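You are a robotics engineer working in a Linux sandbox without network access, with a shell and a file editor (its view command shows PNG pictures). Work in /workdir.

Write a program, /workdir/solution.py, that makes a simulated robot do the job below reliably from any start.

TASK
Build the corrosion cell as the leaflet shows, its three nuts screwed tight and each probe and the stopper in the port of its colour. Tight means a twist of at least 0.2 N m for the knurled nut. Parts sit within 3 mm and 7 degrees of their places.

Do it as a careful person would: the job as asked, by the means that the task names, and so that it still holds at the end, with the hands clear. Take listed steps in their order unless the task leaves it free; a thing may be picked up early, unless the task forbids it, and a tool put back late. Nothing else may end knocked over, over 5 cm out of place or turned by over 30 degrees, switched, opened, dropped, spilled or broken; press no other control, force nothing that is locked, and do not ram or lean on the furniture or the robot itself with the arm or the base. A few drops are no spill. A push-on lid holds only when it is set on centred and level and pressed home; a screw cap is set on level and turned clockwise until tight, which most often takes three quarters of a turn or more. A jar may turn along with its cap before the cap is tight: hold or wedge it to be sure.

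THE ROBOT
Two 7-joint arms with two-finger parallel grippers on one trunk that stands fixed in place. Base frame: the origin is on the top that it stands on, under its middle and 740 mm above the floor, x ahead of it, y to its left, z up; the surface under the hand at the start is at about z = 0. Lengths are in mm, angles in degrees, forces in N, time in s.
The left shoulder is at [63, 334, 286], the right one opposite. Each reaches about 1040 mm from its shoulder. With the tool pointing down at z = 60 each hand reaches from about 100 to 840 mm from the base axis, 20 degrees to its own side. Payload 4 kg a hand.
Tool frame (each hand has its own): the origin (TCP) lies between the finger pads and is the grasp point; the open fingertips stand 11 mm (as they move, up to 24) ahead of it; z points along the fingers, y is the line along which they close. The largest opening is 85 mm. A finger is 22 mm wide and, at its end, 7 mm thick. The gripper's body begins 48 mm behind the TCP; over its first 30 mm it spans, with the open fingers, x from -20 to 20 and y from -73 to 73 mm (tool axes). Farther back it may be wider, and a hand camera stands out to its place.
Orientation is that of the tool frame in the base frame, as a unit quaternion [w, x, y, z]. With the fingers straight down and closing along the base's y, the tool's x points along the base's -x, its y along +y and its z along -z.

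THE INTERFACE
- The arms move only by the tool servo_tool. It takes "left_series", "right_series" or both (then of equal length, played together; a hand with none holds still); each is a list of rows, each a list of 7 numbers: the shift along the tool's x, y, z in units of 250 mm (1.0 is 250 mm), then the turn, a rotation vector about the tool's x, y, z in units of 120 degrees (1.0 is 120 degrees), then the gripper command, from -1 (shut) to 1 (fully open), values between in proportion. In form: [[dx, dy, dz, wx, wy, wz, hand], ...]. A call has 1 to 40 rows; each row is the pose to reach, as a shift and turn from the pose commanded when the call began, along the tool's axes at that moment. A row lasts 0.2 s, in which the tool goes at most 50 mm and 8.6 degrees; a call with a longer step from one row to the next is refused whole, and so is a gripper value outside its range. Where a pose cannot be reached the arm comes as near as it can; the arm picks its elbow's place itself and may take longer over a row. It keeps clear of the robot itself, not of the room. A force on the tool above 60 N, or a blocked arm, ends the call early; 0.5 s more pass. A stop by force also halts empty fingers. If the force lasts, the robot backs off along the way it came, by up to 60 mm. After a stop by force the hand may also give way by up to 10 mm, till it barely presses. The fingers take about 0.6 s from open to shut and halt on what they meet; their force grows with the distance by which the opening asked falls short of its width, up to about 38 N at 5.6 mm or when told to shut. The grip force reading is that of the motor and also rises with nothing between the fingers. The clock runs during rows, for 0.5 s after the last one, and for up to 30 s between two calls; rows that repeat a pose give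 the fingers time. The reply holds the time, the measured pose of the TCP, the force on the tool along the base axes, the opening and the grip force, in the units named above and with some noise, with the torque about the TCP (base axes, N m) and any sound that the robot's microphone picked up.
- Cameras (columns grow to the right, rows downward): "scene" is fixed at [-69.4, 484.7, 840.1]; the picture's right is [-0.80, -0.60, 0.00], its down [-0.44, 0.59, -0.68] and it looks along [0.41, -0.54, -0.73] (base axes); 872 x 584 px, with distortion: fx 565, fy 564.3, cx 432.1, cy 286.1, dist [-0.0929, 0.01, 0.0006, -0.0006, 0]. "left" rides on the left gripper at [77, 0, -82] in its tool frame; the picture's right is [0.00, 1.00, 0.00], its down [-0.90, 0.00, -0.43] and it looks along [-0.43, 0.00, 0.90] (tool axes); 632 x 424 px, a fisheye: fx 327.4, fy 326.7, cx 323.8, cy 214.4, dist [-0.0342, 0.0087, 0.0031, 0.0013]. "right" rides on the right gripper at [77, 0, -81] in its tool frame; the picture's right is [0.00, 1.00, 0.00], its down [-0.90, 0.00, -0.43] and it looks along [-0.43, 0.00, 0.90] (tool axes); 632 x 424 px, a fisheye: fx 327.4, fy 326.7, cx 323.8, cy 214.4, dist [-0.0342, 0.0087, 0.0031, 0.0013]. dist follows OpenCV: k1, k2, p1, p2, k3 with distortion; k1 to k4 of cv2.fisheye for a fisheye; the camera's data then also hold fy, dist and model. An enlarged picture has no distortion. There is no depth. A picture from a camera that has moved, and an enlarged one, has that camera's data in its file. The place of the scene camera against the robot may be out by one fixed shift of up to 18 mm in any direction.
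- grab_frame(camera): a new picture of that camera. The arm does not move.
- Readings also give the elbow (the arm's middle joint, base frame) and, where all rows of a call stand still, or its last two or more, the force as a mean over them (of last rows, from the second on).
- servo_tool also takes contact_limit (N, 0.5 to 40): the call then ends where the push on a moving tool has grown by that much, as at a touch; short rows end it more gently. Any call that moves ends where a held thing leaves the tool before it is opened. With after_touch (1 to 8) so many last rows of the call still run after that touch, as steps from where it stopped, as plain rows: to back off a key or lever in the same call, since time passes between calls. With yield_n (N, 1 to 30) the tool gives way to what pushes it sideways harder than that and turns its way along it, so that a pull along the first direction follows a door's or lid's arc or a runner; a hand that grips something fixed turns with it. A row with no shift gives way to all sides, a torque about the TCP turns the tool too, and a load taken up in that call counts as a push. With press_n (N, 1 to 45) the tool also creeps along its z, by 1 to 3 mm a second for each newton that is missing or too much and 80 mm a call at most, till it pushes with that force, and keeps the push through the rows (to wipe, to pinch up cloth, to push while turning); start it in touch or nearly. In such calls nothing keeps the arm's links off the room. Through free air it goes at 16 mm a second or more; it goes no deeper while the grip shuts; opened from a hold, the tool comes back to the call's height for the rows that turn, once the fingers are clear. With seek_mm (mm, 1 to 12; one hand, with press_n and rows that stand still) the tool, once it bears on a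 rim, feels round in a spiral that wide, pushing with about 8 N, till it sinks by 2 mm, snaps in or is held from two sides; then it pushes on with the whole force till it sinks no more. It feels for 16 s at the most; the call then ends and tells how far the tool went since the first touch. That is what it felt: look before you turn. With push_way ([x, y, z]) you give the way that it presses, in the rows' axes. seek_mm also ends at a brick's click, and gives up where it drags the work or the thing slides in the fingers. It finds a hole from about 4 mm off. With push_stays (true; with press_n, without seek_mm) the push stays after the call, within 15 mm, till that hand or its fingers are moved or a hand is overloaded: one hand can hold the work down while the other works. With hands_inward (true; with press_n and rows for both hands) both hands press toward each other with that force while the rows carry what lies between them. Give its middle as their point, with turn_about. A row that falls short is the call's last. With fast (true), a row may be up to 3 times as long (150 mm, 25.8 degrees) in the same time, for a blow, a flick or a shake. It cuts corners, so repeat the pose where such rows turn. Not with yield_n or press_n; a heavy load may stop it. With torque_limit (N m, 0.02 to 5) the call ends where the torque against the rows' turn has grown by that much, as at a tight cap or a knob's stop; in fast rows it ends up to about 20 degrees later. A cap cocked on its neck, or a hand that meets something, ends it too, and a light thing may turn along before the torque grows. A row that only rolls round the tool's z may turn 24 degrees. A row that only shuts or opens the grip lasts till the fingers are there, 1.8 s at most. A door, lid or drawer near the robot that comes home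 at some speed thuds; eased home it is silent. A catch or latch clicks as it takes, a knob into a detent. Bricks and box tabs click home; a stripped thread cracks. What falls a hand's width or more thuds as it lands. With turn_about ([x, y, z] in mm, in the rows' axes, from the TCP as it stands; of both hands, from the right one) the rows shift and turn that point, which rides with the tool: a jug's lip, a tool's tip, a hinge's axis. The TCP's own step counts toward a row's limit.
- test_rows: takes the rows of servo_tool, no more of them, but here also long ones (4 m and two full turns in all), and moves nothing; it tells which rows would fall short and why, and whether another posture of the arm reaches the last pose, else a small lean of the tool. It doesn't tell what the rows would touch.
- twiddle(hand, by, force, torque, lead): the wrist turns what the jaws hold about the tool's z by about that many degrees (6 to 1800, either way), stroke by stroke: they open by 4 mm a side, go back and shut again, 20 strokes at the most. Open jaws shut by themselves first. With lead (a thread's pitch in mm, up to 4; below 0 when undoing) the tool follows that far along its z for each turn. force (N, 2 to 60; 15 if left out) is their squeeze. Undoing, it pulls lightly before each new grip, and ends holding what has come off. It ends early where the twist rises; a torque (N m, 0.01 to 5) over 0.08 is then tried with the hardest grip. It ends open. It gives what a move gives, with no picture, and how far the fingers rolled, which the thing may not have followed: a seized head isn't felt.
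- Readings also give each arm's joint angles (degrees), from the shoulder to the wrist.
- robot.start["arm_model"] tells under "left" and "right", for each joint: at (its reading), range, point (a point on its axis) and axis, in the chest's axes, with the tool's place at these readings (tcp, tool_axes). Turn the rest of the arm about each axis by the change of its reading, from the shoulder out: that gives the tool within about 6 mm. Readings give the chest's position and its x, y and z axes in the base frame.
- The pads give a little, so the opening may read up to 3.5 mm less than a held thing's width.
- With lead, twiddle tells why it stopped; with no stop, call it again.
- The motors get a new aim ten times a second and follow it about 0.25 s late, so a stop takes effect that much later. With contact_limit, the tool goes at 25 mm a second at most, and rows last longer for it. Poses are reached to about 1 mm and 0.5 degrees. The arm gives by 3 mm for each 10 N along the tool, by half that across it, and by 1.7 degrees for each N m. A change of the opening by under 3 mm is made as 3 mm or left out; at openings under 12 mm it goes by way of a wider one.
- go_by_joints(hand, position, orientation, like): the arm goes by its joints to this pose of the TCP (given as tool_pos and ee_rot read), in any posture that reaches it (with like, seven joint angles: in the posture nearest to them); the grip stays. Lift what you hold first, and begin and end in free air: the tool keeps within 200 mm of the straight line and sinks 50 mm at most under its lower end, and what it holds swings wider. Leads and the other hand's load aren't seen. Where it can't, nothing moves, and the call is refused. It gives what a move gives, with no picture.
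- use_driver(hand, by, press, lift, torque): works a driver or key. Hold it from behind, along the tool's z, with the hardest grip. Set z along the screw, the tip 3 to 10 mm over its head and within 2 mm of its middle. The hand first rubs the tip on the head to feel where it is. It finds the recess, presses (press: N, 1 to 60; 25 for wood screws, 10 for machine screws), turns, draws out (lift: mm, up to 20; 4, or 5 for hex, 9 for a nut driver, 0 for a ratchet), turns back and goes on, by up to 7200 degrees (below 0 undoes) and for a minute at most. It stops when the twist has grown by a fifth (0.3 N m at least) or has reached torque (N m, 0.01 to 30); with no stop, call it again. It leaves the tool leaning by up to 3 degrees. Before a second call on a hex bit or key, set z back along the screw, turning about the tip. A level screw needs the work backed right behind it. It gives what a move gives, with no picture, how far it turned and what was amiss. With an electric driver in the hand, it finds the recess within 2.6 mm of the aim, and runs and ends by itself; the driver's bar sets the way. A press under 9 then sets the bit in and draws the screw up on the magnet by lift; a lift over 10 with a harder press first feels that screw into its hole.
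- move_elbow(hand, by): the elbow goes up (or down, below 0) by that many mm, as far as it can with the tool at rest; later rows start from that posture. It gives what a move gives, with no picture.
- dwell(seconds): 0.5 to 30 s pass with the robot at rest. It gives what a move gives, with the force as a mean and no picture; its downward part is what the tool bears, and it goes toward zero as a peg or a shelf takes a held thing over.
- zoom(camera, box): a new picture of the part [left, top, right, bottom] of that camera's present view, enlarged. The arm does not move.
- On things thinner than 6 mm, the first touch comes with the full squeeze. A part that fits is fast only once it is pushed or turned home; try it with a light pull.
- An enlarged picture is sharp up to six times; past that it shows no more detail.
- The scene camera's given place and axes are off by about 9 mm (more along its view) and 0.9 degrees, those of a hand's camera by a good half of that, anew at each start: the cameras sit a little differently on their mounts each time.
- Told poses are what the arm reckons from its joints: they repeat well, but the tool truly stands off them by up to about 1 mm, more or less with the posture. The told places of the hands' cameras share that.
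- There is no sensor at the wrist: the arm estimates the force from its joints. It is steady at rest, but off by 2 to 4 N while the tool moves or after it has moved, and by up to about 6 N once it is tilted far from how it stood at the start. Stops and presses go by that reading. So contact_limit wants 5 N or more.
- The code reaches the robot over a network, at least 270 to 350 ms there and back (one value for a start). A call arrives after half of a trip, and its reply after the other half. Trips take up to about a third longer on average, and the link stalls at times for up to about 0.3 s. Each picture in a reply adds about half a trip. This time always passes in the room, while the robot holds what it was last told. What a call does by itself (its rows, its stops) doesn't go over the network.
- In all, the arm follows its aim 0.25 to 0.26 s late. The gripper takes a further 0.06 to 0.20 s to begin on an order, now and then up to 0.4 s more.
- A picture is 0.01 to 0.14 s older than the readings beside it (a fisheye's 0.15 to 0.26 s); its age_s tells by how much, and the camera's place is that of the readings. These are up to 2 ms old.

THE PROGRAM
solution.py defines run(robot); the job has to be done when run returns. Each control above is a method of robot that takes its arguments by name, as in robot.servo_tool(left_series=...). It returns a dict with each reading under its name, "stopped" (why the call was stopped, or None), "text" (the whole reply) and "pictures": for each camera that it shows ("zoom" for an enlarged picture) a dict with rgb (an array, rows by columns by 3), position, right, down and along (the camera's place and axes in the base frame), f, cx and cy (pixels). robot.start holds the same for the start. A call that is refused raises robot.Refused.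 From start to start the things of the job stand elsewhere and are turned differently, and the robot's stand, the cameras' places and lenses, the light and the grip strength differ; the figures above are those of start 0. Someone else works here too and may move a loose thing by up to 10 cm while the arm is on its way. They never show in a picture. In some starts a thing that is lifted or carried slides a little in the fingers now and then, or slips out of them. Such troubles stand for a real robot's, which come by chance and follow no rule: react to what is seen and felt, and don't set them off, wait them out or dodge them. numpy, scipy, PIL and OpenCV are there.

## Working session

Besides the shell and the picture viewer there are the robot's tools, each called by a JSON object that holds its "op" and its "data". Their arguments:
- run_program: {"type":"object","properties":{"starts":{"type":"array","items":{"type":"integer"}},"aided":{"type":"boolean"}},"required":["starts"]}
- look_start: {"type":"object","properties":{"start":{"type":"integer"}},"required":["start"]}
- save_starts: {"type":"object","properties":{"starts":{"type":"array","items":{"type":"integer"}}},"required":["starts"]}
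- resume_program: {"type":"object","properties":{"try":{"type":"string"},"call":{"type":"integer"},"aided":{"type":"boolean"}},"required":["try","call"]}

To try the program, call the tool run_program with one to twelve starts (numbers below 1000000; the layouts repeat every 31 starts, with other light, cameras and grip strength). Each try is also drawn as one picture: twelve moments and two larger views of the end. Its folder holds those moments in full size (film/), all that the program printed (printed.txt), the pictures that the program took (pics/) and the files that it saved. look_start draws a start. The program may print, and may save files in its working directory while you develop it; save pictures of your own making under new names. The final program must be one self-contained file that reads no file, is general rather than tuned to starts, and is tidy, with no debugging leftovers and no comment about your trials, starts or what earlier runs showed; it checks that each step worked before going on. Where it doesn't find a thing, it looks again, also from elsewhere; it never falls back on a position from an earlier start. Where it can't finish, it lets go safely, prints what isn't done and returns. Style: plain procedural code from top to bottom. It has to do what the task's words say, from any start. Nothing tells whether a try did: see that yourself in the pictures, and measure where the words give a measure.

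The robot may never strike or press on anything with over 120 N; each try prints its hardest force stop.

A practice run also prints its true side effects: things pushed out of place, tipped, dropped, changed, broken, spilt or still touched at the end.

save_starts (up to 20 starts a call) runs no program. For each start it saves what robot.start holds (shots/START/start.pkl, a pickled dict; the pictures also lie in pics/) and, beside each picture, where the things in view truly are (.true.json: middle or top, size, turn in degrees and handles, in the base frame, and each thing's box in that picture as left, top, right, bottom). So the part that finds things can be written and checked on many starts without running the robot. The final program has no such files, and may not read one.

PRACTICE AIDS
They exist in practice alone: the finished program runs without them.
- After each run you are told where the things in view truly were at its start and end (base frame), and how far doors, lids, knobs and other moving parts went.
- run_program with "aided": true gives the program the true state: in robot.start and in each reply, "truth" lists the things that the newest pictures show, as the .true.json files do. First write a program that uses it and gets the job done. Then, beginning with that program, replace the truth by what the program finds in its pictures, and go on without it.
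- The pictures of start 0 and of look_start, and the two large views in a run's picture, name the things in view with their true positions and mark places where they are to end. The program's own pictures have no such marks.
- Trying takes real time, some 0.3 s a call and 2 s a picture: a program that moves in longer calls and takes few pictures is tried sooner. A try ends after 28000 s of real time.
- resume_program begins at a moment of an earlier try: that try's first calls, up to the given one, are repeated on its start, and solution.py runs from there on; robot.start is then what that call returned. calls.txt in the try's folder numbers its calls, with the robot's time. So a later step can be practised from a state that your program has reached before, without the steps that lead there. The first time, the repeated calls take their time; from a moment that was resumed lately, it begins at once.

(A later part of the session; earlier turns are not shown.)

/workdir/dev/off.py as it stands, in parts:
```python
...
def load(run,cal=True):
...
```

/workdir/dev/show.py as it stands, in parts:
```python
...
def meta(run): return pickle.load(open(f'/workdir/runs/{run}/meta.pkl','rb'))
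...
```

```bash
cd /workdir && cat src/p3_camera.py | sed -n 1,140p; cat dev/drop2.py; cat /tmp/cfg.py
```

```text
# ---------------------------------------------------------------- the hand cameras

def mount(view, correction):
    """Sets a view's camera pose from the tool's pose and a correction of the mount (a shift and a turn)."""
    view.eye = view.p + view.R @ (CAMERA_PLACE + correction[:3])
    view.axes = view.R @ turn(correction[3:6], 1) @ CAMERA_AXES


def make_view(hand, picture, p, width):
    axes = Rotation.from_matrix(np.array([picture["right"], picture["down"], picture["along"]]).T).as_matrix()
    view = SimpleNamespace(hand=hand, picture=picture, p=np.array(p, float), R=axes @ CAMERA_AXES.T, width=width)
    view.rgb = cv2.GaussianBlur(picture["rgb"].astype(np.float32), (0, 0), 0.7)
    mount(view, state.mounts[hand])
    return view


def look(hand):
    ask("dwell", seconds=0.5)
    picture = ask("grab_frame", camera=hand)["pictures"][hand]
    return make_view(hand, picture, tool_pose(hand)[0], opening(hand))


def project(view, points):
    """Pixels of points in the base frame, by the fisheye model."""
    picture, v = view.picture, (points - view.eye) @ view.axes
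    r = np.maximum(np.hypot(v[..., 0], v[..., 1]), 1e-9)
    angle = np.arctan2(r, v[..., 2])
    scale = angle * np.polyval([*picture["dist"][::-1], 1.0], angle ** 2) / r
    return v[..., :2] * scale[..., None] * [picture["f"], picture["fy"]] + [picture["cx"] - 0.5, picture["cy"] - 0.5]


def sample(image, pixels):
    """Values of an image at a two-dimensional array of pixels."""
    return cv2.remap(image, pixels.astype(np.float32), None, cv2.INTER_LINEAR, borderMode=cv2.BORDER_REPLICATE)


def in_frame(view, pixels):
    rows, columns = view.rgb.shape[:2]
    middle = np.array([columns, rows]) / 2
    return (np.abs(pixels - middle) < middle - 4).all(-1) & (np.linalg.norm(pixels - middle, axis=-1) < 1.03 * view.picture["f"])


def solids(thing):
    """The opaque convex pieces of a thing, each as its corners."""
    if thing.kind == "base":
        pieces = [grid([-PLATE_HALF, PLATE_HALF], [-PLATE_HALF, PLATE_HALF], [0, PLATE_TOP])]
        pieces += [STUD_RADIUS * spoke(a) + drum(3.5, PLATE_TOP, STUD_TOP, 6) for a in STUD_BEARINGS]
    elif thing.kind == "holder":
        pieces = [grid(*np.outer(HOLDER_HALF, [-1, 1]), [0, HOLDER_TOP])]
    elif thing.kind == "leaflet":
        ends = [-LEAFLET_HALF, LEAFLET_HALF]
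        pieces = [np.vstack([grid(ends, [0], [0]), grid(ends, [LEAFLET_DEPTH], [0, LEAFLET_TOP])])]
    elif thing.kind == "lid":
        pieces = [np.vstack([lid_rim(z, 24) for z in (0, LID_THICKNESS)]), drum(BOSS_RADIUS, LID_THICKNESS, SHAPES["lid"].height, 12)]
    else:
        pieces = [] if thing.kind == "tube" else [drum(SHAPES[thing.kind].radius + 0.5, 0, SHAPES[thing.kind].height, 12)]
    return [on(thing, piece) for piece in pieces]


def hand_solids(view):
    margin = 1.5 if state.calibrated[view.hand] else 9.0
    return [view.p + grid(*zip(low - margin, high + margin)) @ view.R.T for low, high in hand_boxes(view.width)[:7]]


def robot_solids():
    pieces = [drum(48, 0, 60, 10), grid([-118, 74], [-30, 30], [85, 110]),
              np.vstack([circle(19, 105, 8), circle(19, 800, 8) - [180, 0, 0]])]
    return pieces + [drum(50, 0, 335, 10) + shoulder * [1, 1, 0] for shoulder in SHOULDER.values()]


def hidden(points, eye, pieces):
    """Which points lie behind one of these convex pieces, seen from the eye."""
    result = np.zeros(len(points), bool)
    rays = eye - points
    lengths = np.linalg.norm(rays, axis=1)
    for corners in pieces:
        middle = corners.mean(0)
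        off_ray = np.linalg.norm(np.cross(eye - middle, rays), axis=1) / lengths
        near = np.flatnonzero(~result & (off_ray < np.linalg.norm(corners - middle, axis=1).max()))
        if len(near):
            planes = np.unique(ConvexHull(corners).equations.round(6), axis=0)
            rate = rays[near] @ planes[:, :3].T + 1e-12
            crossing = -(points[near] @ planes[:, :3].T + planes[:, 3]) / rate
            enters = np.maximum(np.where(rate < 0, crossing, -np.inf).max(1), 1.5 / lengths[near])
            result[near] = enters < np.minimum(np.where(rate > 0, crossing, np.inf).min(1), 1.0)
    return result


def known_solids(without):
    return [piece for name, thing in state.things.items() if name != without for piece in solids(thing)]


def visible(view, points, without=None):
    """Which points a view shows, with the hand, the robot and all known things but one in the way."""
    pieces = hand_solids(view) + robot_solids() + known_solids(without)
    return in_frame(view, project(view, points)) & ~hidden(points, view.eye, pieces)


# ---------------------------------------------------------------- fitting a thing's edges to a picture

def ring_edge(radius, z, middle=(0.0, 0.0, 0.0)):
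    """Edges are rows of a point and the edge's direction there."""
    count = int(np.clip(3 * radius, 16, 90))
    angles = np.arange(count) * 360.0 / count
    return np.hstack([radius * spoke(angles) + z * UP + middle, spoke(angles + 90)])


def line_edge(a, b, count):
    a, b = np.asarray(a, float), np.asarray(b, float)
    return np.hstack([a + np.outer((np.arange(count) + 0.5) / count, b - a), np.tile((b - a) / np.linalg.norm(b - a), (count, 1))])


def loop_edge(corners, count):
    return np.vstack([line_edge(a, b, count) for a, b in zip(corners, np.roll(corners, -1, axis=0))])


def facing(edge, eye):
    """The part of an anticlockwise level outline whose wall is turned to the eye."""
    return edge[(np.cross(edge[:, 3:], UP) * (eye - edge[:, :3])).sum(1) > 0]


def flank_edges(radius, low, high, eye):
    """The two lines along which an upright cylinder curves out of sight."""
    distance = math.hypot(eye[0], eye[1])
    if distance < 1.3 * radius:
        return []
    feet = radius * spoke(bearing(eye) + np.array([-1, 1]) * math.degrees(math.acos(radius / distance)))
    return [line_edge(foot + low * UP, foot + high * UP, int(np.clip((high - low) / 3, 3, 14))) for foot in feet]


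def drum_edges(radius, low, high, eye):
    """The flanks and the two rims that an upright cylinder shows to an eye."""
    top, foot = ring_edge(radius, high), ring_edge(radius, low)
    return flank_edges(radius, low, high, eye) + [top if eye[2] > high else facing(top, eye), foot if eye[2] < low else facing(foot, eye)]


def round_outline(thing, eye):
    """The edges of a disc, a cap, a nut or a probe. A hub or a rod shows only where it has fallen over."""
    kind, radius, height = thing.kind, SHAPES[thing.kind].radius, SHAPES[thing.kind].height
    if thing.in_port:

_carry=carry; _DROPPED=set(); _RNG=[None]; _T=[0]
def _truth_of(name,near):
    th=new_thing(name,near); key={'probe':name.replace('first ','').replace('second ','')}.get(th.kind,th.kind)
    c=[t for t in TRUTH[0] or [] if t['name'].endswith(key) and (th.kind=='probe' or t['name']!='gas tube')]
    return [(t['centre'],t['tilt']) for t in sorted(c,key=lambda t:apart(t['centre'],near))[:1]]
def carry(name,plan):
    if name in _DROPPED or not plan.goal.seat or name not in _MODES: return _carry(name,plan)
    _DROPPED.add(name); rng=_RNG[0]; mode=rng.choice(_MODES[name]); hand=plan.hand; thing=state.things[name]
    if mode=='route':
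        (p0,R0),(p,R)=state.aim[hand],pose_for(plan); p=p+max(plan.goal.entry+50,110-plan.goal.at[2])*UP
        way=plan_route(name,plan,(p,R),R0,R,0.0); move(hand,*way.first,step=25); poses=route(hand,state.aim[hand],way.end,way.bow)
        k=max(1,int(len(poses)*rng.uniform(0.0,1.0)))
        if k>8: play(hand,poses[:k-4]); poses=poses[k-4:]; k=4
        poses=poses[:k+3]+poses[:k+3][-1:]*2; rows=rows_to(hand,poses)
        for r in rows[k-1:]: r[6]=1.0
        ask('servo_tool',**{hand+'_series':rows}); state.grip[hand]=1.0; track(hand,*poses[-1],sure=False)
    else:
        goals=[g for g in resting_goals(name)[:5] if 330<apart(g.at,SHOULDER[hand])<600] or resting_goals(name); goal=goals[rng.integers(len(goals))]
        goal.at=goal.at+(rod_of(name)-40*(name in PROBES))*UP; goal.entry=0
        _carry(name,SimpleNamespace(**{**vars(plan),'goal':goal,'leave':bearing(goal.at-SHOULDER[hand])})); p,R=state.aim[hand]
        lean={'tube':-70,'probe':-25}.get(thing.kind,-75 if mode=='tilt' else -85); move(hand,p+25*UP,R); move(hand,p+(25 if name in('tube',*PROBES) else -25)*UP,tool_axes(heading_of(R),lean))
    if opening(hand)>2: set_opening(hand,85)
    ask('dwell',seconds=2); note('dropped',name,mode); print(name,mode,end=': ')
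    return False
_find_again=find_again
def find_again(name,hand):
    _find_again(name,hand); t=state.things[name]
    if t.kind in SHAPES: print('found',middle_of(t).round().tolist(),round(tilt_of(t)),'%.2f'%t.support,'true',_truth_of(name,t.at),end='; ')
_plan_move=plan_move
def plan_move(*a):
    if state.now['clock']>_T[0]+800: raise Unfinished('clock')
    return _plan_move(*a)
def run(robot):
    _set_truth(robot.start); begin(robot)
    try:
        survey(); _RNG[0]=np.random.default_rng(int(state.things['base'].at[0]*10))
        for name in _PARTS:
            _T[0]=state.now['clock']
            if _T[0]>2300: break
            if name in NUTS: state.studs[name]=STUD_BEARINGS[NUTS.index(name)]
            try: fit_part(name); print('ok',name,round(state.now['clock']-_T[0]))
            except Unfinished as e:
                print('FAILED',name,e); note('failed',name,str(e)); clear_hands()
                if name in ('disc','tube','lid'): break
    except Exception:
        traceback.print_exc(file=_LOG); _LOG.flush(); print('CRASH')
    note('end')
_PARTS=['disc','cap','tube','lid','first nut','second nut','third nut','port stopper','temperature probe','first graphite electrode']
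_MODES={n:['route'] for n in _PARTS}
```

```bash
cd /workdir && grep -n -i "leant\|over 60\|above 60\|overload\|blocked" runs/047_start251/log.txt | cut -c1-420 | head; python3 - <<'E'
import pickle,numpy as np
m=pickle.load(open('/workdir/runs/047_start251/meta.pkl','rb'))
for t in m[-1]['things'].items():
    print(t[0],t[1][1].round(),np.degrees(np.arctan2(t[1][2][1,0],t[1][2][0,0])).round())
E
grep -l -i "leant" runs/*/log.txt | head -30
```

```text
1228:   863 servo r [528.8, 78.7, 100.8] F [1.1, -1.5, -2.1] Tz -0.39 w 46.8 0.1 j [16, 77, -21, 34, -26, 95, 118]  ['the right forearm leant on something, up to 8 N', 'stops so far: 1, the hardest at 60 N', 'stopped in row 9 (right hand): the force on the tool passed its limit at 60 N (the readings are from after the stop); the commanded pose is now the measured one']
1233:   867 servo r [508.5, 111.4, 88.6] F [1.9, -1.1, -1.2] Tz -0.46 w 46.8 0.1 j [17, 75, -23, 42, -27, 86, 121] {'contact_limit': 12} ['the right forearm leant on something, up to 65 N', 'hardest press of base, trunk or arm so far: 65 N', 'stops so far: 2, the hardest at 60 N', 'stopped in row 3 (right hand): the arm was blocked (forearm on something outside); the commanded pose is now the measured one']
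1234:   868 servo r [527.8, 77.2, 93.3] F [2.4, -1.0, -2.3] Tz -0.46 w 46.8 0.2 j [15, 79, -22, 32, -26, 96, 118]  ['the right forearm leant on something, up to 17 N', 'hardest press of base, trunk or arm so far: 65 N', 'stops so far: 2, the hardest at 60 N']
1236:   869 servo r [527.8, 77.2, 93.2] F [2.4, -1.0, -2.3] Tz -0.47 w 46.8 0.0 j [15, 79, -22, 32, -26, 96, 118]  ['the right forearm leant on something, up to 7 N', 'hardest press of base, trunk or arm so far: 65 N', 'stops so far: 2, the hardest at 60 N']
1237:   870 servo r [528.4, 78.8, 330.5] F [2.3, 1.3, -2.2] Tz -0.12 w 46.8 0.0 j [40, 49, -4, 26, 3, 105, 98]  ['the right forearm leant on something, up to 5 N', 'hardest press of base, trunk or arm so far: 65 N', 'stops so far: 2, the hardest at 60 N']
leaflet [ 506. -325.    0.] -89.0
base [ 296. -236.    1.] -72.0
holder [ 287. -459.    0.] 100.0
third nut [  92. -221.    0.] 0.0
reference electrode [ 313. -454.  100.] 0.0
first graphite electrode [ 304. -406.  100.] 0.0
second graphite electrode [ 270. -513.  100.] 0.0
port stopper [ 252. -415.  100.] 0.0
temperature probe [ 321. -503.  100.] 0.0
gas tube [ 261. -465.  100.] 0.0
disc [ 296. -236.   14.] -10.0
cap [ 296. -236.   20.] 10.0
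tube [ 296. -236.   15.] 40.0
lid [ 296. -236.   95.] -72.0
first nut [ 361. -214.  111.] 110.0
second nut [302. -20.  13.] 90.0
runs/017_start44/log.txt
runs/019_start96/log.txt
runs/047_start251/log.txt
```

```bash
cd /workdir && sed -n 1215,1240p runs/047_start251/log.txt | cut -c1-330; for r in 017_start44 019_start96; do grep -n -i -B6 "leant" runs/$r/log.txt | cut -c1-330 | head -24; done
```

```text
   view 181
   854 servo l [441.9, 171.0, 330.1] F [-0.6, 1.9, -1.5] Tz 0.04 w 85.3 0.1 j [24, 14, 2, 86, -1, 80, -107]  
   855 go_by l [425.9, 137.5, 329.9] F [-1.6, 1.7, 0.8] Tz 0.08 w 85.3 0.0 j [25, 14, -3, 85, 1, 80, 107]  
   856 servo l [426.7, 137.3, 170.0] F [-0.6, -0.2, 0.4] Tz 0.04 w 85.3 0.0 j [26, 23, -2, 104, 1, 52, 106]  
## 2025 1725 cal left 170 -110
   view 182
## 2026 1731 candidate second nut [441.0, 150.0, 0.0] best [440.19, 151.64, 8.0] 180.00 0.79 334
## 2026 1732 found second nut [440.19, 151.64, 16.0] [0.0, -0.0, -1.0] 0.79
## 2026 1736 plan second nut {lean=-55 tip=90.00 side=1 width=26.50 play=20.00 makeshift=False hand=right take=140.00 leave=180.00 goal={name=second nut kind=nut at=[302.0, -20.0, 12.9] axes=[[0.0, 0.0, 1.0], [0.0, 1.0, -0.0], [-1.0, 0.0, 0.0]] in_port=False entry=0.00 seat=False} cost=79.76}
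   859 servo r [328.4, -555.3, 419.6] F [0.8, 2.0, -1.6] Tz -0.22 w 46.8 0.0 j [-35, 5, 5, 81, 0, 94, 0]  
   860 servo l [426.0, 137.8, 330.1] F [-0.5, 1.0, -0.2] Tz -0.03 w 85.3 0.0 j [25, 14, -3, 86, 1, 80, 107]  
   861 go_by l [327.6, 554.8, 420.1] F [-1.2, 0.6, -1.1] Tz -0.05 w 85.3 0.1 j [-37, 5, 4, 81, 0, 94, 1]  
   862 go_by r [527.5, 78.5, 329.8] F [0.5, -0.3, -1.8] Tz -0.32 w 46.8 0.0 j [40, 49, -4, 28, 3, 104, 98]  
   863 servo r [528.8, 78.7, 100.8] F [1.1, -1.5, -2.1] Tz -0.39 w 46.8 0.1 j [16, 77, -21, 34, -26, 95, 118]  ['the right forearm leant on something, up to 8 N', 'stops so far: 1, the hardest at 60 N', 'stopped in row 9 (right hand): the force on the tool passed its limit at 60 N (the readings are from after the stop); the comm
## 2049 1746 take second nut 45
   truth 183 [([440.0, 152.0, 8.0], 136.0, 180, [0.0, 16.0])]
   view 183
## 2051 1748 fit second nut [440.76, 151.24, 16.0] [0.57, -0.4, 0.0] 180.00 180.00 0.70
   867 servo r [508.5, 111.4, 88.6] F [1.9, -1.1, -1.2] Tz -0.46 w 46.8 0.1 j [17, 75, -23, 42, -27, 86, 121] {'contact_limit': 12} ['the right forearm leant on something, up to 65 N', 'hardest press of base, trunk or arm so far: 65 N', 'stops so far: 2, the hardest at 60 N', 'stopped in row 3 (right hand): the arm was blocked (
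   868 servo r [527.8, 77.2, 93.3] F [2.4, -1.0, -2.3] Tz -0.46 w 46.8 0.2 j [15, 79, -22, 32, -26, 96, 118]  ['the right forearm leant on something, up to 17 N', 'hardest press of base, trunk or arm so far: 65 N', 'stops so far: 2, the hardest at 60 N']
## 2057 1755 plan second nut {lean=-50 tip=90.00 side=1 width=26.50 play=20.00 makeshift=False hand=right take=110.00 leave=315.00 goal={name=second nut kind=nut at=[315.66, -25.66, 12.9] axes=[[0.0, -0.71, -0.71], [-0.0, -0.71, 0.71], [-1.0, -0.0, -0.0]] in_port=False entry=0.00 seat=False} cost=66.67}
   869 servo r [527.8, 77.2, 93.2] F [2.4, -1.0, -2.3] Tz -0.47 w 46.8 0.0 j [15, 79, -22, 32, -26, 96, 118]  ['the right forearm leant on something, up to 7 N', 'hardest press of base, trunk or arm so far: 65 N', 'stops so far: 2, the hardest at 60 N']
   870 servo r [528.4, 78.8, 330.5] F [2.3, 1.3, -2.2] Tz -0.12 w 46.8 0.0 j [40, 49, -4, 26, 3, 105, 98]  ['the right forearm leant on something, up to 5 N', 'hardest press of base, trunk or arm so far: 65 N', 'stops so far: 2, the hardest at 60 N']
   871 go_by r [477.3, 50.6, 330.4] F [0.6, 0.7, -2.2] Tz -0.18 w 46.8 0.0 j [42, 37, 0, 50, 0, 93, 68]  ['hardest press of base, trunk or arm so far: 65 N', 'stops so far: 2, the hardest at 60 N']
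   872 servo r [477.8, 50.8, 104.1] F [0.3, 0.0, -0.9] Tz -0.42 w 46.8 0.0 j [2, 55, -27, 89, -40, 48, 121]  ['hardest press of base, trunk or arm so far: 65 N', 'stops so far: 2, the hardest at 60 N']
## 2069 1761 take second nut 45
300-   view 50
301-## 500 603 fit cap [199.61, 116.91, 110.92] [0.07, 0.18, 0.92] 0.00 0.07 0.70
302-## 500 603 carry cap 2.68 133.79 0 0.00 0.00
303-   212 servo r [209.9, 160.2, 133.5] F [-1.6, 0.2, -2.2] Tz -0.09 w 51.5 35.8 j [71, 37, -3, 88, 3, 55, -2]  
304-   213 servo r [210.2, 159.9, 132.5] F [-1.3, -0.1, -1.6] Tz -0.05 w 51.5 36.3 j [71, 37, -4, 87, 3, 56, -2]  
305-   214 servo r [210.4, 160.2, 158.4] F [-0.5, 0.2, -1.9] Tz -0.02 w 51.5 36.4 j [72, 36, -2, 85, 2, 59, -1]  
306:   215 servo r [213.7, 165.9, 126.4] F [-0.3, -1.7, -1.5] Tz 0.5 w 51.5 36.5 j [26, 102, -80, 145, 175, 99, -88]  ['right hand out of reach, approached as far as the arm can: row 11 (row 11: joint 4, 5 at its end (1 is at the shoulder); short by 5.0 mm and 7.0 degrees)', 'the right upper arm leant on something, up to 49 N', 
821-   truth 119 [([247.0, -20.0, 104.0], 91.0, 90, [86.0, 123.0])]
822-   view 119
823-## 1338 1463 fit first nut [255.12, -20.1, 103.53] [0.01, 0.02, -0.22] 90.12 90.11 0.46
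824-## 1338 1463 carry first nut 2.37 118.67 0 0.00 0.00
825-   565 servo r [229.2, -19.9, 118.3] F [1.3, -1.2, 0.7] Tz 0.16 w 26.7 37.9 j [37, 26, -32, 119, 21, 40, 97]  
826-   566 servo r [501.3, 87.0, 118.7] F [1.1, -0.9, 1.9] Tz 0.02 w 26.7 37.5 j [34, 52, -22, 64, 18, 67, 95]  
827:   567 servo r [501.4, 87.5, 88.4] F [3.3, 1.4, -0.1] Tz 0.55 w 26.7 38.1 j [18, 86, -41, 21, -7, 106, 116]  ['the right forearm leant on something, up to 13 N']
```

```bash
cd /workdir && for s in 248 250 251 253 255 258 260 262 263 265 266 267; do echo "== $s"; grep -i "nut" runs/047_start$s/printed.txt | cut -c1-420; done
```

```text
== 248
first nut route: found [248.0, -294.0, 8.0] 0 0.90 true [([247.0, -294.0, 8.0], 0)]; ok first nut 179
second nut route: found [379.0, 71.0, 8.0] 180 0.77 true [([379.0, 71.0, 8.0], 180)]; ok second nut 387
third nut route: found [377.0, -121.0, 108.0] 0 0.66 true [([376.0, -121.0, 112.0], 180)]; found [377.0, -121.0, 108.0] 0 0.65 true [([376.0, -121.0, 112.0], 180)]; found [402.0, 143.0, 8.0] 180 0.76 true []; ok third nut 776
== 250
found [217.0, -90.0, 8.0] 0 0.93 true [([217.0, -90.0, 8.0], 0)]; first nut route: found [468.0, 75.0, 8.0] 180 0.79 true []; ok first nut 456
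second nut route: found [329.0, 4.0, 8.0] 180 0.84 true []; ok second nut 304
third nut route: found [341.0, 20.0, 13.0] 90 0.68 true [([341.0, 20.0, 14.0], 90)]; ok third nut 322
== 251
first nut route: found [487.0, -245.0, 8.0] 180 0.82 true [([487.0, -245.0, 8.0], 180)]; ok first nut 488
second nut route: found [232.0, -141.0, 8.0] 180 0.74 true [([232.0, -141.0, 8.0], 180)]; found [440.0, 152.0, 8.0] 180 0.79 true [([440.0, 152.0, 8.0], 180)]; found [507.0, 93.0, 13.0] 90 0.66 true [([506.0, 93.0, 14.0], 90)]; FAILED second nut clock
== 253
found [115.0, -89.0, 8.0] 0 0.88 true [([114.0, -90.0, 8.0], 0)]; first nut route: found [207.0, -47.0, 8.0] 180 0.79 true [([207.0, -48.0, 8.0], 180)]; found [-10.0, -124.0, 8.0] 180 0.76 true []; found [8.0, -131.0, 8.0] 180 0.82 true []; ok first nut 797
second nut route: found [332.0, 119.0, 113.0] 0 0.78 true [([332.0, 118.0, 112.0], 0)]; ok second nut 154
== 255
first nut route: found [239.0, 37.0, 8.0] 180 0.81 true []; ok first nut 369
second nut route: FAILED second nut the second nut is nowhere to be seen
== 258
== 260
first nut route: found [387.0, -199.0, 8.0] 0 0.90 true [([388.0, -199.0, 8.0], 0)]; ok first nut 162
second nut route: found [242.0, -4.0, 113.0] 0 0.79 true [([242.0, -4.0, 112.0], 0)]; found [244.0, -4.0, 113.0] 0 0.83 true [([244.0, -4.0, 112.0], 0)]; ok second nut 273
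third nut route: found [307.0, 61.0, 8.0] 180 0.78 true []; found [307.0, 74.0, 8.0] 180 0.78 true [([308.0, 74.0, 8.0], 180)]; ok third nut 492
== 262
first nut route: found [325.0, 43.0, 8.0] 180 0.84 true [([325.0, 43.0, 8.0], 180)]; ok first nut 345
second nut route: found [459.0, -351.0, 13.0] 90 0.57 true [([459.0, -351.0, 14.0], 90)]; ok second nut 799
== 263
first nut route: FAILED first nut the first nut is nowhere to be seen
second nut route: found [348.0, 20.0, 8.0] 180 0.79 true [([348.0, 20.0, 8.0], 180)]; ok second nut 292
== 265
first nut route: found [210.0, -114.0, 8.0] 180 0.82 true [([210.0, -114.0, 8.0], 180)]; ok first nut 350
second nut route: found [313.0, 247.0, 15.0] 90 0.75 true [([313.0, 248.0, 14.0], 90)]; ok second nut 290
third nut route: found [378.0, -160.0, 16.0] 76 0.50 true [([372.0, -161.0, 19.0], 39)]; FAILED third nut no grip reaches the third nut
== 266
first nut route: found [491.0, -192.0, 13.0] 90 0.59 true [([492.0, -192.0, 14.0], 90)]; found [198.0, 10.0, 8.0] 180 0.80 true [([198.0, 10.0, 8.0], 180)]; found [185.0, 5.0, 13.0] 90 0.76 true [([186.0, 6.0, 14.0], 90)]; FAILED first nut clock
second nut route: found [372.0, -458.0, 8.0] 180 0.84 true [([373.0, -458.0, 8.0], 180)]; ok second nut 289
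third nut route: found [302.0, -92.0, 113.0] 0 0.84 true [([302.0, -92.0, 112.0], 0)]; ok third nut 152
== 267
first nut route: found [256.0, -194.0, 8.0] 0 0.86 true [([256.0, -194.0, 8.0], 0)]; found [256.0, -195.0, 8.0] 0 0.84 true [([257.0, -195.0, 8.0], 0)]; ok first nut 272
second nut route: found [352.0, 74.0, 8.0] 0 0.85 true [([352.0, 74.0, 8.0], 0)]; ok second nut 171
third nut route: found [468.0, -26.0, 8.0] 180 0.87 true []; found [430.0, 175.0, 13.0] 90 0.76 true [([430.0, 174.0, 14.0], 90)]; found [430.0, 174.0, 15.0] 90 0.76 true [([430.0, 174.0, 14.0], 90)]; ok third nut 597
```

```bash
cd /workdir && for s in 253 262 266; do echo "== $s"; grep -E "^## .*(plan|found|dropped|gripped|failed|find_again) .*nut|stopped in|fall short|REFUSED" runs/047_start$s/log.txt | sed -E 's/ axes=\[\[.*\]\]//; s/side=1 //; s/kind=nut //; s/in_port=False //; s/name=[a-z]+ nut //' | awk '/dropped .*nut/{f=1} f' | cut -c1-230 | head -48; done
```

```text
== 253
## 1564 1332 dropped first nut route
## 1564 1332 find_again first nut
## 1631 1390 found first nut [207.22, -47.23, 16.0] [0.0, -0.0, -1.0] 0.79
## 1631 1408 plan first nut {lean=40 tip=-90.00 width=26.50 play=20.00 makeshift=False hand=left take=-150.00 leave=-0.00 goal={at=[142.0, -120.0, 12.9] entry=0.00 seat=False} cost=105.15}
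## 1663 1425 gripped first nut
## 1702 1461 plan first nut {lean=0 tip=0.00 width=26.50 play=20.00 makeshift=False hand=left take=-0.31 leave=180.00 goal={at=[158.0, -120.0, 12.9] entry=0.00 seat=False} cost=10.80}
## 1726 1475 gripped first nut
## 1760 1505 plan first nut {lean=40 tip=-90.00 width=26.50 play=20.00 makeshift=False hand=left take=-179.61 leave=20.00 goal={at=[150.0, -120.0, 0.0] entry=0.00 seat=False} cost=86.71}
## 1782 1517 gripped first nut
## 1797 1530 find_again first nut
## 1865 1586 found first nut [-10.26, -124.28, 16.0] [0.0, -0.0, -1.0] 0.76
## 1865 1598 plan first nut {lean=-50 tip=90.00 width=26.50 play=20.00 makeshift=False hand=left take=10.00 leave=180.00 goal={at=[142.0, -120.0, 12.9] entry=0.00 seat=False} cost=85.89}
## 1886 1616 plan first nut {lean=-50 tip=90.00 width=26.50 play=20.00 makeshift=False hand=left take=160.00 leave=180.00 goal={at=[142.0, -120.0, 12.9] entry=0.00 seat=False} cost=85.97}
## 1923 1636 gripped first nut
   833 servo l [46.3, -146.3, 64.6] F [0.7, -1.3, 2.1] Tz -0.15 w 0.0 18.2 j [62, 63, -14, 73, -26, 80, 140]  ['stopped in row 5 (left hand): the held thing left the tool; the commanded pose is now the measured one']
## 1926 1639 find_again first nut
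## 1990 1686 found first nut [7.63, -131.26, 16.0] [0.0, -0.0, -1.0] 0.82
## 1990 1695 plan first nut {lean=-50 tip=90.00 width=26.50 play=20.00 makeshift=False hand=left take=160.00 leave=180.00 goal={at=[142.0, -120.0, 12.9] entry=0.00 seat=False} cost=84.55}
## 2026 1713 gripped first nut
   882 servo l [131.6, -120.1, 30.0] F [0.8, 0.0, 2.2] Tz 0.57 w 26.5 23.0 j [89, 56, -26, 101, 67, 69, 22] {'contact_limit': 8} ["stopped in row 7 (left hand): the force on the tool changed by as much as was asked; the commanded 
## 2055 1739 plan first nut {lean=0 tip=0.00 width=26.50 play=20.00 makeshift=False hand=left take=0.05 leave=180.00 goal={at=[158.0, -120.0, 12.9] entry=0.00 seat=False} cost=11.99}
## 2082 1754 gripped first nut
## 2117 1785 plan first nut {lean=40 tip=-90.00 width=26.50 play=20.00 makeshift=False hand=left take=-179.37 leave=20.00 goal={at=[150.0, -120.0, 0.0] entry=0.00 seat=False} cost=86.67}
## 2140 1797 gripped first nut
## 2177 1831 plan first nut {lean=0 tip=0.00 width=26.50 play=20.00 makeshift=False hand=left take=-80.00 leave=-40.00 goal={at=[365.28, 94.29, 110.55] entry=11.00 seat=True} cost=5.24}
## 2203 1844 gripped first nut
   968 servo l [366.7, 93.8, 147.4] F [-0.1, -0.1, 0.5] Tz 0.18 w 26.7 23.2 j [48, 23, 14, 112, -7, 47, 10] {'contact_limit': 8} ["stopped in row 8 (left hand): the force on the tool changed by as much as was asked; the commanded 
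   971 servo l [364.6, 94.3, 136.1] F [0.0, 0.5, 1.0] Tz 0.2 w 26.7 22.9 j [48, 24, 13, 113, -8, 44, 10] {'press_n': 8, 'seek_mm': 3, 'push_way': [0.0002498869624322497, -1.4898453476237162e-08, 0.9999999687782524]} ['the left too
## 2232 1873 plan second nut {lean=0 tip=0.00 width=26.50 play=20.00 makeshift=False hand=left take=-50.00 leave=-40.00 goal={at=[273.48, 158.07, 110.85] entry=11.00 seat=True} cost=7.48}
## 2252 1885 gripped second nut
## 2265 1895 dropped second nut route
## 2265 1895 find_again second nut
## 2328 1954 found second nut [331.9, 119.03, 104.85] [0.0, 0.0, 1.0] 0.78
## 2328 1954 plan second nut {lean=0 tip=0.00 width=26.50 play=20.00 makeshift=False hand=left take=0.00 leave=-40.00 goal={at=[273.48, 158.07, 110.85] entry=11.00 seat=True} cost=10.28}
## 2355 1971 gripped second nut
   1039 servo l [273.0, 157.4, 147.2] F [1.2, -0.1, 0.2] Tz 0.23 w 26.7 23.6 j [34, 10, -5, 130, 1, 40, 0] {'contact_limit': 8} ["stopped in row 8 (left hand): the force on the tool changed by as much as was asked; the commanded p
   1042 servo l [271.8, 157.5, 136.8] F [0.0, -0.4, 1.4] Tz 0.16 w 26.7 23.2 j [35, 12, -5, 131, 3, 37, -2] {'press_n': 8, 'seek_mm': 3, 'push_way': [0.0, 0.0, 1.0]} ['the left tool went since the first touch: [0.1, -0.3, -0.7]', 
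== 262
## 1352 1200 dropped first nut route
## 1352 1200 find_again first nut
## 1421 1243 found first nut [325.16, 42.87, 16.0] [0.0, -0.0, -1.0] 0.84
## 1421 1246 plan first nut {lean=40 tip=-90.00 width=26.50 play=20.00 makeshift=False hand=right take=100.00 leave=-0.00 goal={at=[402.0, 140.0, 12.9] entry=0.00 seat=False} cost=81.90}
## 1455 1264 gripped first nut
## 1490 1293 plan first nut {lean=40 tip=-90.00 width=26.50 play=20.00 makeshift=False hand=left take=0.28 leave=-140.00 goal={at=[430.0, 80.0, 0.0] entry=0.00 seat=False} cost=83.96}
## 1519 1309 gripped first nut
## 1555 1344 plan first nut {lean=0 tip=0.00 width=26.50 play=20.00 makeshift=False hand=left take=-30.00 leave=-60.00 goal={at=[268.27, -43.2, 110.26] entry=11.00 seat=True} cost=5.20}
## 1582 1360 gripped first nut
## 1607 1387 plan second nut {lean=0 tip=0.00 width=26.50 play=20.00 makeshift=False hand=right take=0.00 leave=50.00 goal={at=[216.96, -143.2, 109.95] entry=11.00 seat=True} cost=13.26}
## 1632 1401 gripped second nut
## 1645 1411 dropped second nut route
## 1645 1411 find_again second nut
## 2232 1855 found second nut [453.87, -356.74, 12.9] [0.68, 0.73, 0.0] 0.57
## 2232 1857 plan second nut {lean=0 tip=0.00 width=26.50 play=20.00 makeshift=False hand=right take=47.11 leave=135.00 goal={at=[415.66, 134.34, 12.9] entry=0.00 seat=False} cost=9.62}
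## 2264 1875 gripped second nut
## 2290 1899 plan second nut {lean=40 tip=-90.00 width=26.50 play=20.00 makeshift=False hand=right take=135.10 leave=120.00 goal={at=[410.0, 140.0, 0.0] entry=0.00 seat=False} cost=69.09}
## 2312 1911 gripped second nut
## 2340 1937 plan second nut {lean=0 tip=0.00 width=26.50 play=20.00 makeshift=False hand=left take=-30.00 leave=-70.00 goal={at=[216.96, -143.2, 109.95] entry=11.00 seat=True} cost=5.26}
## 2369 1953 gripped second nut
   1005 servo l [216.2, -143.4, 147.0] F [-0.6, 0.6, 0.3] Tz -0.12 w 26.7 37.2 j [62, 36, -15, 90, 10, 56, -10] {'contact_limit': 8} ["stopped in row 8 (left hand): the force on the tool changed by as much as was asked; the comman
   1008 servo l [215.5, -143.0, 136.7] F [-0.5, 1.3, 1.1] Tz 0.02 w 26.7 37.3 j [63, 36, -15, 91, 11, 54, -11] {'press_n': 8, 'seek_mm': 3, 'push_way': [-0.0005117149597318301, -4.813626581227067e-09, 0.9999998690738914]} ['the le
== 266
## 1070 986 dropped first nut route
## 1070 986 find_again first nut
## 1516 1310 found first nut [493.82, -183.99, 12.9] [-0.32, -0.95, 0.0] 0.59
## 1516 1314 plan first nut {lean=10 tip=0.00 width=26.50 play=20.00 makeshift=False hand=left take=71.48 leave=225.00 goal={at=[184.34, -5.66, 12.9] entry=0.00 seat=False} cost=26.68}
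## 1560 1337 gripped first nut
   674 servo l [185.4, -4.1, 90.3] F [0.9, 2.9, 2.5] Tz 0.03 w 0.0 23.5 j [44, 39, -48, 115, 45, 54, 16] {'contact_limit': 12} ['stopped in row 6 (left hand): the held thing left the tool; the commanded pose is now the measured on
## 1581 1359 find_again first nut
## 1658 1410 found first nut [197.85, 9.52, 16.0] [0.0, -0.0, -1.0] 0.80
## 1658 1422 plan first nut {lean=40 tip=-90.00 width=26.50 play=20.00 makeshift=False hand=right take=70.00 leave=-0.00 goal={at=[262.0, 80.0, 12.9] entry=0.00 seat=False} cost=117.88}
## 1696 1441 gripped first nut
## 1729 1472 plan first nut {lean=0 tip=0.00 width=26.50 play=20.00 makeshift=False hand=right take=-0.35 leave=45.00 goal={at=[184.34, -5.66, 12.9] entry=0.00 seat=False} cost=4.84}
## 1752 1485 gripped first nut
   756 servo r [194.4, 4.4, 29.3] F [-0.8, -0.4, 1.3] Tz 0.06 w 26.8 29.6 j [62, 36, -8, 123, 13, 22, -36] {'contact_limit': 8} ["stopped in row 7 (right hand): the force on the tool changed by as much as was asked; the commanded 
## 1777 1506 plan first nut {lean=40 tip=-90.00 width=26.50 play=20.00 makeshift=False hand=right take=44.04 leave=-20.00 goal={at=[270.0, 80.0, 0.0] entry=0.00 seat=False} cost=87.23}
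## 1796 1517 find_again first nut
## 1867 1573 found first nut [179.59, -0.25, 12.9] [0.72, 0.69, 0.0] 0.76
## 1867 1573 failed first nut clock
## 1877 1578 plan second nut {lean=0 tip=0.00 width=26.50 play=20.00 makeshift=False hand=right take=0.00 leave=20.00 goal={at=[400.4, -163.59, 110.32] entry=11.00 seat=True} cost=6.89}
## 1895 1589 gripped second nut
## 1907 1598 dropped second nut route
## 1907 1598 find_again second nut
## 1977 1649 found second nut [372.42, -458.26, 16.0] [0.0, -0.0, -1.0] 0.84
## 1977 1657 plan second nut {lean=-50 tip=90.00 width=26.50 play=20.00 makeshift=False hand=left take=-70.00 leave=225.00 goal={at=[264.34, 74.34, 12.9] entry=0.00 seat=False} cost=58.51}
## 2013 1676 gripped second nut
   869 servo l [259.4, 69.2, 28.6] F [1.7, 2.3, 1.3] Tz -0.11 w 26.8 29.5 j [89, 48, 10, 115, 34, 47, 25] {'contact_limit': 8} ["stopped in row 7 (left hand): the force on the tool changed by as much as was asked; the commanded po
## 2047 1707 plan second nut {lean=35 tip=-90.00 width=26.50 play=20.00 makeshift=False hand=right take=44.81 leave=-20.00 goal={at=[150.0, 120.0, 0.0] entry=0.00 seat=False} cost=95.97}
## 2078 1725 gripped second nut
## 2113 1755 plan second nut {lean=0 tip=0.00 width=26.50 play=20.00 makeshift=False hand=right take=80.00 leave=20.00 goal={at=[400.4, -163.59, 110.32] entry=11.00 seat=True} cost=5.24}
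## 2140 1769 gripped second nut
## 2166 1793 plan third nut {lean=0 tip=0.00 width=26.50 play=20.00 makeshift=False hand=left take=-90.00 leave=-60.00 goal={at=[307.26, -75.2, 110.83] entry=11.00 seat=True} cost=6.45}
## 2194 1807 gripped third nut
## 2207 1816 dropped third nut route
## 2207 1816 find_again third nut
## 2272 1864 found third nut [301.78, -92.49, 104.83] [0.0, 0.0, 1.0] 0.84
## 2272 1864 plan third nut {lean=0 tip=0.00 width=26.50 play=20.00 makeshift=False hand=left take=-90.00 leave=-60.00 goal={at=[307.26, -75.2, 110.83] entry=11.00 seat=True} cost=7.81}
## 2296 1878 gripped third nut
   996 servo l [306.3, -74.7, 138.5] F [0.9, 0.6, 3.5] Tz 0.02 w 26.8 30.1 j [61, 32, 4, 96, -3, 52, 4] {'contact_limit': 8} ["stopped in row 11 (left hand): the force on the tool changed by as much as was asked; the commanded pos
```

```bash
cd /workdir && cat dev/off.py; cat dev/t_search.py | head -60; grep -n -E "^## .*(dropped|find_again|candidate|failed) first nut" runs/047_start263/log.txt | cut -c1-200 | head -70
```

```text
import sys,time,pickle,os,re
sys.path.insert(0,'/workdir/dev')
for f in ('p0_head.py','p1_motion.py','p2_plan.py','p3_camera.py','p4_find.py'):
    if os.path.exists('/workdir/src/'+f): exec(compile(open('/workdir/src/'+f).read(),f,'exec'))
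from truth import *
from show import tile
np.set_printoptions(precision=2,suppress=True,linewidth=200)
RUNS=['011_start%d'%s for s in (1,2,3,6,7,10,11,12,14,18)]
def note(*a): pass
def load(run,cal=True):
    state.M=pickle.load(open(f'/workdir/runs/{run}/meta.pkl','rb')); state.run=run
    state.mounts={h:np.zeros(6) for h in HANDS}; state.calibrated=dict.fromkeys(HANDS,False); state.things={}; state.table_tone={}
    f=f'/workdir/runs/{run}/mounts.pkl'
    if cal and os.path.exists(f): state.mounts=pickle.load(open(f,'rb')); state.calibrated=dict.fromkeys(HANDS,True)
    elif cal and np.any(state.M[-1]['mount']):
        for m in state.M: state.mounts[m['hand']]=m['mount']
        state.calibrated=dict.fromkeys(HANDS,True)
    return state.M
def view(i):
    m=state.M[i]; pic=dict(m['picture']); pic['rgb']=cv2.imread(f'/workdir/runs/{state.run}/v{i:03d}.png')[...,::-1].copy()
    v=make_view(m['hand'],pic,m['p'],m['width'])
    if v.hand not in state.table_tone: tones(v)
    return v
def things_at(i):
    out={}
    for n,v in state.M[i]['things'].items():
        out[n]=new_thing(n,v[1],0 if np.ndim(v[2]) else v[2])
        if np.ndim(v[2]): out[n].axes=v[2]
        if len(v)>3: vars(out[n]).update(v[3])
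    return out
def tags(pat): return [i for i,m in enumerate(state.M) if re.search(pat,' '.join(map(str,m['tag'])))]
def draw(v,thing,size=None):
    e=seen_edges(thing,v)[0]; al=outline(thing,thing.axes.T@(v.eye-thing.at)); uv=project(v,on(thing,e[:,:3])); a=project(v,on(thing,al[:,:3]))
    c=(a.min(0)+a.max(0))/2; half=(a.max(0)-a.min(0)).max()/2*1.15+6; size=size or 300; k=size/2/half
    A=np.array([[k,0,size/2-k*c[0]],[0,k,size/2-k*c[1]]]); im=cv2.warpAffine(v.picture['rgb'][...,::-1].copy(),A,(size,size),flags=cv2.INTER_CUBIC)
    for q in uv@A[:,:2].T+A[:,2]: cv2.circle(im,tuple(np.rint(q*16).astype(int)),12,(255,0,255),-1,cv2.LINE_AA,4)
    return im
# rough stage of the search on the logged episodes; dumps the features of each candidate
from bench import *
def shares(fit,views):
    shape=SHAPES[fit.kind]; colour=paint_of(fit); out=[]
    inner=on(fit,circle(max(0.7*shape.radius,shape.wall),0.75*shape.height,24))
    for v in views:
        sh=visible(v,inner,fit.name)
        if sh.mean()>0.5: out.append((sample(likeness(v,colour),project(v,inner[sh])[None])>0.1).mean())
    return out
E=episodes(); part=int(sys.argv[1]); pat=sys.argv[2]; R={}
for k,ep in enumerate(E):
    if ep['true'] is None or not re.search(pat,ep['name']) or k%2!=part: continue
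    lost=enter(ep); n=len(ep['kinds'])-len(ep['kinds'].lstrip('O')); views=[view(i) for i in ep['ids'][:n]]; t0=time.time()
    if 'holder' not in state.things or not views: continue
    options=[(0.6,[lost])]
    for score,g in likely_spots(ep['name'],views):
        if len(options)<9 and all(np.linalg.norm(middle_of(g[0])-middle_of(o[0]))>8 or len(o)!=len(g) for _,o in options[1:]): options.append((score,g))
    rows=[]
    for score,g in options:
        f=fit_fallen(g,views); rows.append(dict(score=score,fit=f,g=g,right=is_right(f,ep),near=np.linalg.norm(middle_of(f)-ep['true']['centre']),sh=shares(f,views),gen=is_genuine(f,views)))
    R[k]=rows; print(k,ep['run'][:3]+ep['run'][9:],ep['name'][:12],'%.0fs'%(time.time()-t0),' '.join(('*' if r['right'] else '')+'%.2f/%.2f/%d/%.1f'%(r['score'],r['fit'].support,r['fit'].count,np.mean(r['sh'] or [0])) for r in rows),flush=True)
    pickle.dump(R,open(f'/tmp/rough_{sys.argv[3]}_{part}.pkl','wb'))
85:## 158 249 candidate first nut [341.82, -272.43, 0.0] 0.00 0.76 0.87
86:## 158 249 candidate first nut [433.93, -77.41, 0.0] 0.00 0.70 0.82
87:## 158 250 candidate first nut [355.46, 15.18, 0.0] 0.00 0.65 0.85
901:## 1490 1312 dropped first nut route
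903:## 1490 1312 find_again first nut
915:## 1513 1330 candidate first nut [195.9, 95.52, 110.09] best [186.68, 99.69, 118.09] 0.00 0.22 215
916:## 1513 1334 candidate first nut [231.0, 42.0, 100.0] best [230.82, 44.5, 112.9] 90.00 0.60 248
917:## 1513 1337 candidate first nut [201.0, 0.0, 100.0] best [198.84, 5.18, 112.9] 90.00 0.39 229
918:## 1513 1340 candidate first nut [423.0, -69.0, 0.0] best [434.43, -78.41, 8.0] 0.00 0.95 157
919:## 1513 1343 candidate first nut [342.0, 15.0, 0.0] best [354.0, 14.97, 13.05] 105.14 0.51 143
920:## 1513 1344 candidate first nut [366.0, 6.0, 0.0] best [355.67, 15.04, 8.96] 4.90 0.92 173
921:## 1513 1345 candidate first nut [444.0, -87.0, 0.0] best [433.16, -76.5, 10.52] 4.72 0.95 153
922:## 1513 1346 candidate first nut [366.0, 24.0, 0.0] best [355.69, 15.05, 8.96] 5.00 0.93 170
934:## 1556 1376 candidate first nut [231.0, 42.0, 100.0] best [224.56, 47.91, 112.9] 90.00 0.41 221
947:## 1592 1398 candidate first nut [201.0, 0.0, 100.0] best [199.23, -4.27, 110.1] 17.00 0.35 231
964:## 1636 1424 candidate first nut [423.0, -69.0, 0.0] best [434.03, -77.5, 9.02] 1.76 0.93 206
986:## 1681 1461 candidate first nut [195.9, 95.52, 110.09] best [190.03, 103.48, 118.09] 0.00 0.14 229
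987:## 1681 1463 candidate first nut [198.0, -9.0, 100.0] best [199.26, -4.25, 110.1] 16.96 0.37 232
988:## 1681 1465 candidate first nut [447.0, -75.0, 0.0] best [437.53, -75.35, 12.9] 90.00 0.32 220
989:## 1681 1467 candidate first nut [345.0, 6.0, 0.0] best [355.67, 15.08, 8.0] 0.00 0.81 223
990:## 1681 1468 candidate first nut [438.0, -90.0, 0.0] best [436.04, -80.86, 12.9] 90.00 0.32 236
991:## 1681 1470 candidate first nut [342.0, 15.0, 0.0] best [350.5, 10.7, 12.9] 90.00 0.33 245
992:## 1681 1472 candidate first nut [420.0, -78.0, 0.0] best [430.76, -76.52, 13.38] 74.02 0.40 191
993:## 1681 1474 candidate first nut [366.0, 6.0, 0.0] best [355.62, 15.36, 8.33] 4.74 0.91 224
1006:## 1735 1504 candidate first nut [198.0, -9.0, 100.0] best [198.32, -4.05, 110.12] 10.00 0.32 232
1023:## 1779 1529 candidate first nut [366.0, 6.0, 0.0] best [355.23, 15.38, 8.0] 0.00 0.78 225
1040:## 1824 1556 candidate first nut [345.0, 6.0, 0.0] best [355.4, 15.58, 8.0] 0.00 0.87 223
1061:## 1870 1604 candidate first nut [195.9, 95.52, 110.09] best [193.49, 86.09, 118.09] 0.00 0.17 229
1062:## 1870 1609 candidate first nut [228.0, 51.0, 100.0] best [223.61, 48.05, 112.9] 90.00 0.45 252
1063:## 1870 1611 candidate first nut [447.0, -75.0, 0.0] best [439.92, -73.91, 12.9] 90.00 0.30 249
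1064:## 1870 1613 candidate first nut [420.0, -78.0, 0.0] best [429.3, -78.15, 12.9] 90.00 0.31 204
1065:## 1870 1615 candidate first nut [438.0, -90.0, 0.0] best [436.04, -80.86, 12.9] 90.00 0.32 236
1066:## 1870 1617 candidate first nut [342.0, 15.0, 0.0] best [352.85, 14.86, 13.49] 104.63 0.39 176
1067:## 1870 1619 candidate first nut [369.0, 15.0, 0.0] best [369.07, 13.68, 12.9] 90.00 0.31 268
1079:## 1927 1650 candidate first nut [228.0, 51.0, 100.0] best [223.61, 48.05, 112.9] 90.00 0.45 252
1096:## 1972 1678 candidate first nut [447.0, -75.0, 0.0] best [438.35, -76.05, 12.9] 90.00 0.31 273
1114:## 2021 1706 candidate first nut [342.0, 15.0, 0.0] best [353.0, 15.31, 12.9] 90.00 0.29 244
1135:## 2061 1765 candidate first nut [195.9, 95.52, 110.09] best [193.18, 86.17, 118.09] 0.00 0.14 223
1136:## 2061 1768 candidate first nut [420.0, -78.0, 0.0] best [427.39, -78.56, 8.0] 180.00 0.36 246
1137:## 2061 1771 candidate first nut [438.0, -90.0, 0.0] best [441.07, -79.86, 12.9] 90.00 0.33 244
1153:## 2123 1807 candidate first nut [420.0, -78.0, 0.0] best [427.39, -78.56, 8.0] 180.00 0.36 246
1170:## 2168 1834 candidate first nut [438.0, -90.0, 0.0] best [434.08, -77.89, 9.73] 2.06 0.92 228
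1183:## 2204 1854 candidate first nut [195.9, 95.52, 110.09] best [193.18, 86.17, 118.09] 0.00 0.14 223
1184:## 2204 1854 failed first nut the first nut is nowhere to be seen
```

```bash
cd /workdir && cat dev/bench.py; cat dev/sub.py; sed -n 900,934p runs/047_start263/log.txt | grep -E "view|truth" | cut -c1-200
```

```text
# episodes of find_again from the logs: run, name, view ids, truth
import sys,glob,re,pickle; sys.path.insert(0,'/workdir/dev')
from off import *
def centre_of(t):
    if t.kind=='probe': return on(t,((26 if t.name=='port stopper' else 34)-rod_of(t.name))/2*UP)
    if t.kind=='lid': return on(t,[0,8.8,15])
    return middle_of(t)
def key_of(name): return name.replace('first ','').replace('second ','').replace('third ','')
def matches(t,name): return t['name'].endswith(key_of(name)) and (name in PROBES or t['name']!='gas tube')
def collect():
    out=[]
    for d in sorted(glob.glob('/workdir/runs/0[124][0-9]_start*')):
        run=d.split('/')[-1]
        if run<'014' or not os.path.exists(d+'/meta.pkl'): continue
        M=load(run); ep=None; eps=[]
        for l in open(d+'/log.txt'):
            m=re.match(r'## \S+ \S+ (\S+) ?(.*)',l)
            if m and m[1]=='find_again': ep=dict(run=run,name=m[2].strip(),ids=[]); eps.append(ep)
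            elif m and m[1] in('found','failed','plan','end','take'): ep=None
            elif ep is not None and l.startswith('   view'): ep['ids'].append(int(l.split()[1]))
        for ep in eps:
            name,ids=ep['name'],ep['ids']
            if not ids or name=='base': continue
            known=[centre_of(t) for n,t in things_at(ids[0]).items() if n!=name and key_of(n)==key_of(name)]
            c=[t for i in ids[::-1] for t in M[i]['truth'] or [] if matches(t,name) and all(np.linalg.norm(np.array(t['centre'])-k)>9 for k in known)]
            ep['true']=c[0] if c else None
            ep['kinds']=''.join('S' if M[i]['tag'][0]=='survey' else 'O' if M[i]['tag'][0]=='cal' and M[i]['tag'][2]==330 else 'c' for i in ids)
            if len(out)<1 or sum(o['run']==run and o['name']==name for o in out)<4: out.append(ep)
    pickle.dump(out,open('/workdir/dev/episodes.pkl','wb')); return out
def episodes(): return pickle.load(open('/workdir/dev/episodes.pkl','rb'))
def enter(ep):
    M=load(ep['run']); state.things=things_at(ep['ids'][0]); state.things.pop(ep['name'],None)
    state.table=ConvexHull(np.vstack([r[r[:,2]<25] for r in [robot_body(),*map(body,state.things.values())]])[:,:2]).equations
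    for i in range(ep['ids'][0],-1,-1):
        if ep['name'] in M[i]['things']: return things_at(i)[ep['name']]
def is_right(fit,ep): return ep['true'] is not None and np.linalg.norm(centre_of(fit)-ep['true']['centre'])<(14 if fit.kind in('probe','tube','lid') else 8)
if __name__=='__main__':
    E=collect(); import collections
    print(len(E),collections.Counter((key_of(e['name']),e['true'] is not None) for e in E))
    print([(k,e['run'][:3]+e['run'][9:],e['name'][:9],e['kinds'][:12]) for k,e in enumerate(E) if e['true'] is None])
def sub(f,a,b):
    s=open('/workdir/src/'+f).read(); assert s.count(a)==1,(f,a,s.count(a)); open('/workdir/src/'+f,'w').write(s.replace(a,b))
def between(f,a,b,new):
    s=open('/workdir/src/'+f).read(); i=s.index(a); j=s.index(b,i) if b else len(s); open('/workdir/src/'+f,'w').write(s[:i]+new+s[j:])
   view 138
   view 139
   view 140
   view 141
   view 142
   view 143
```

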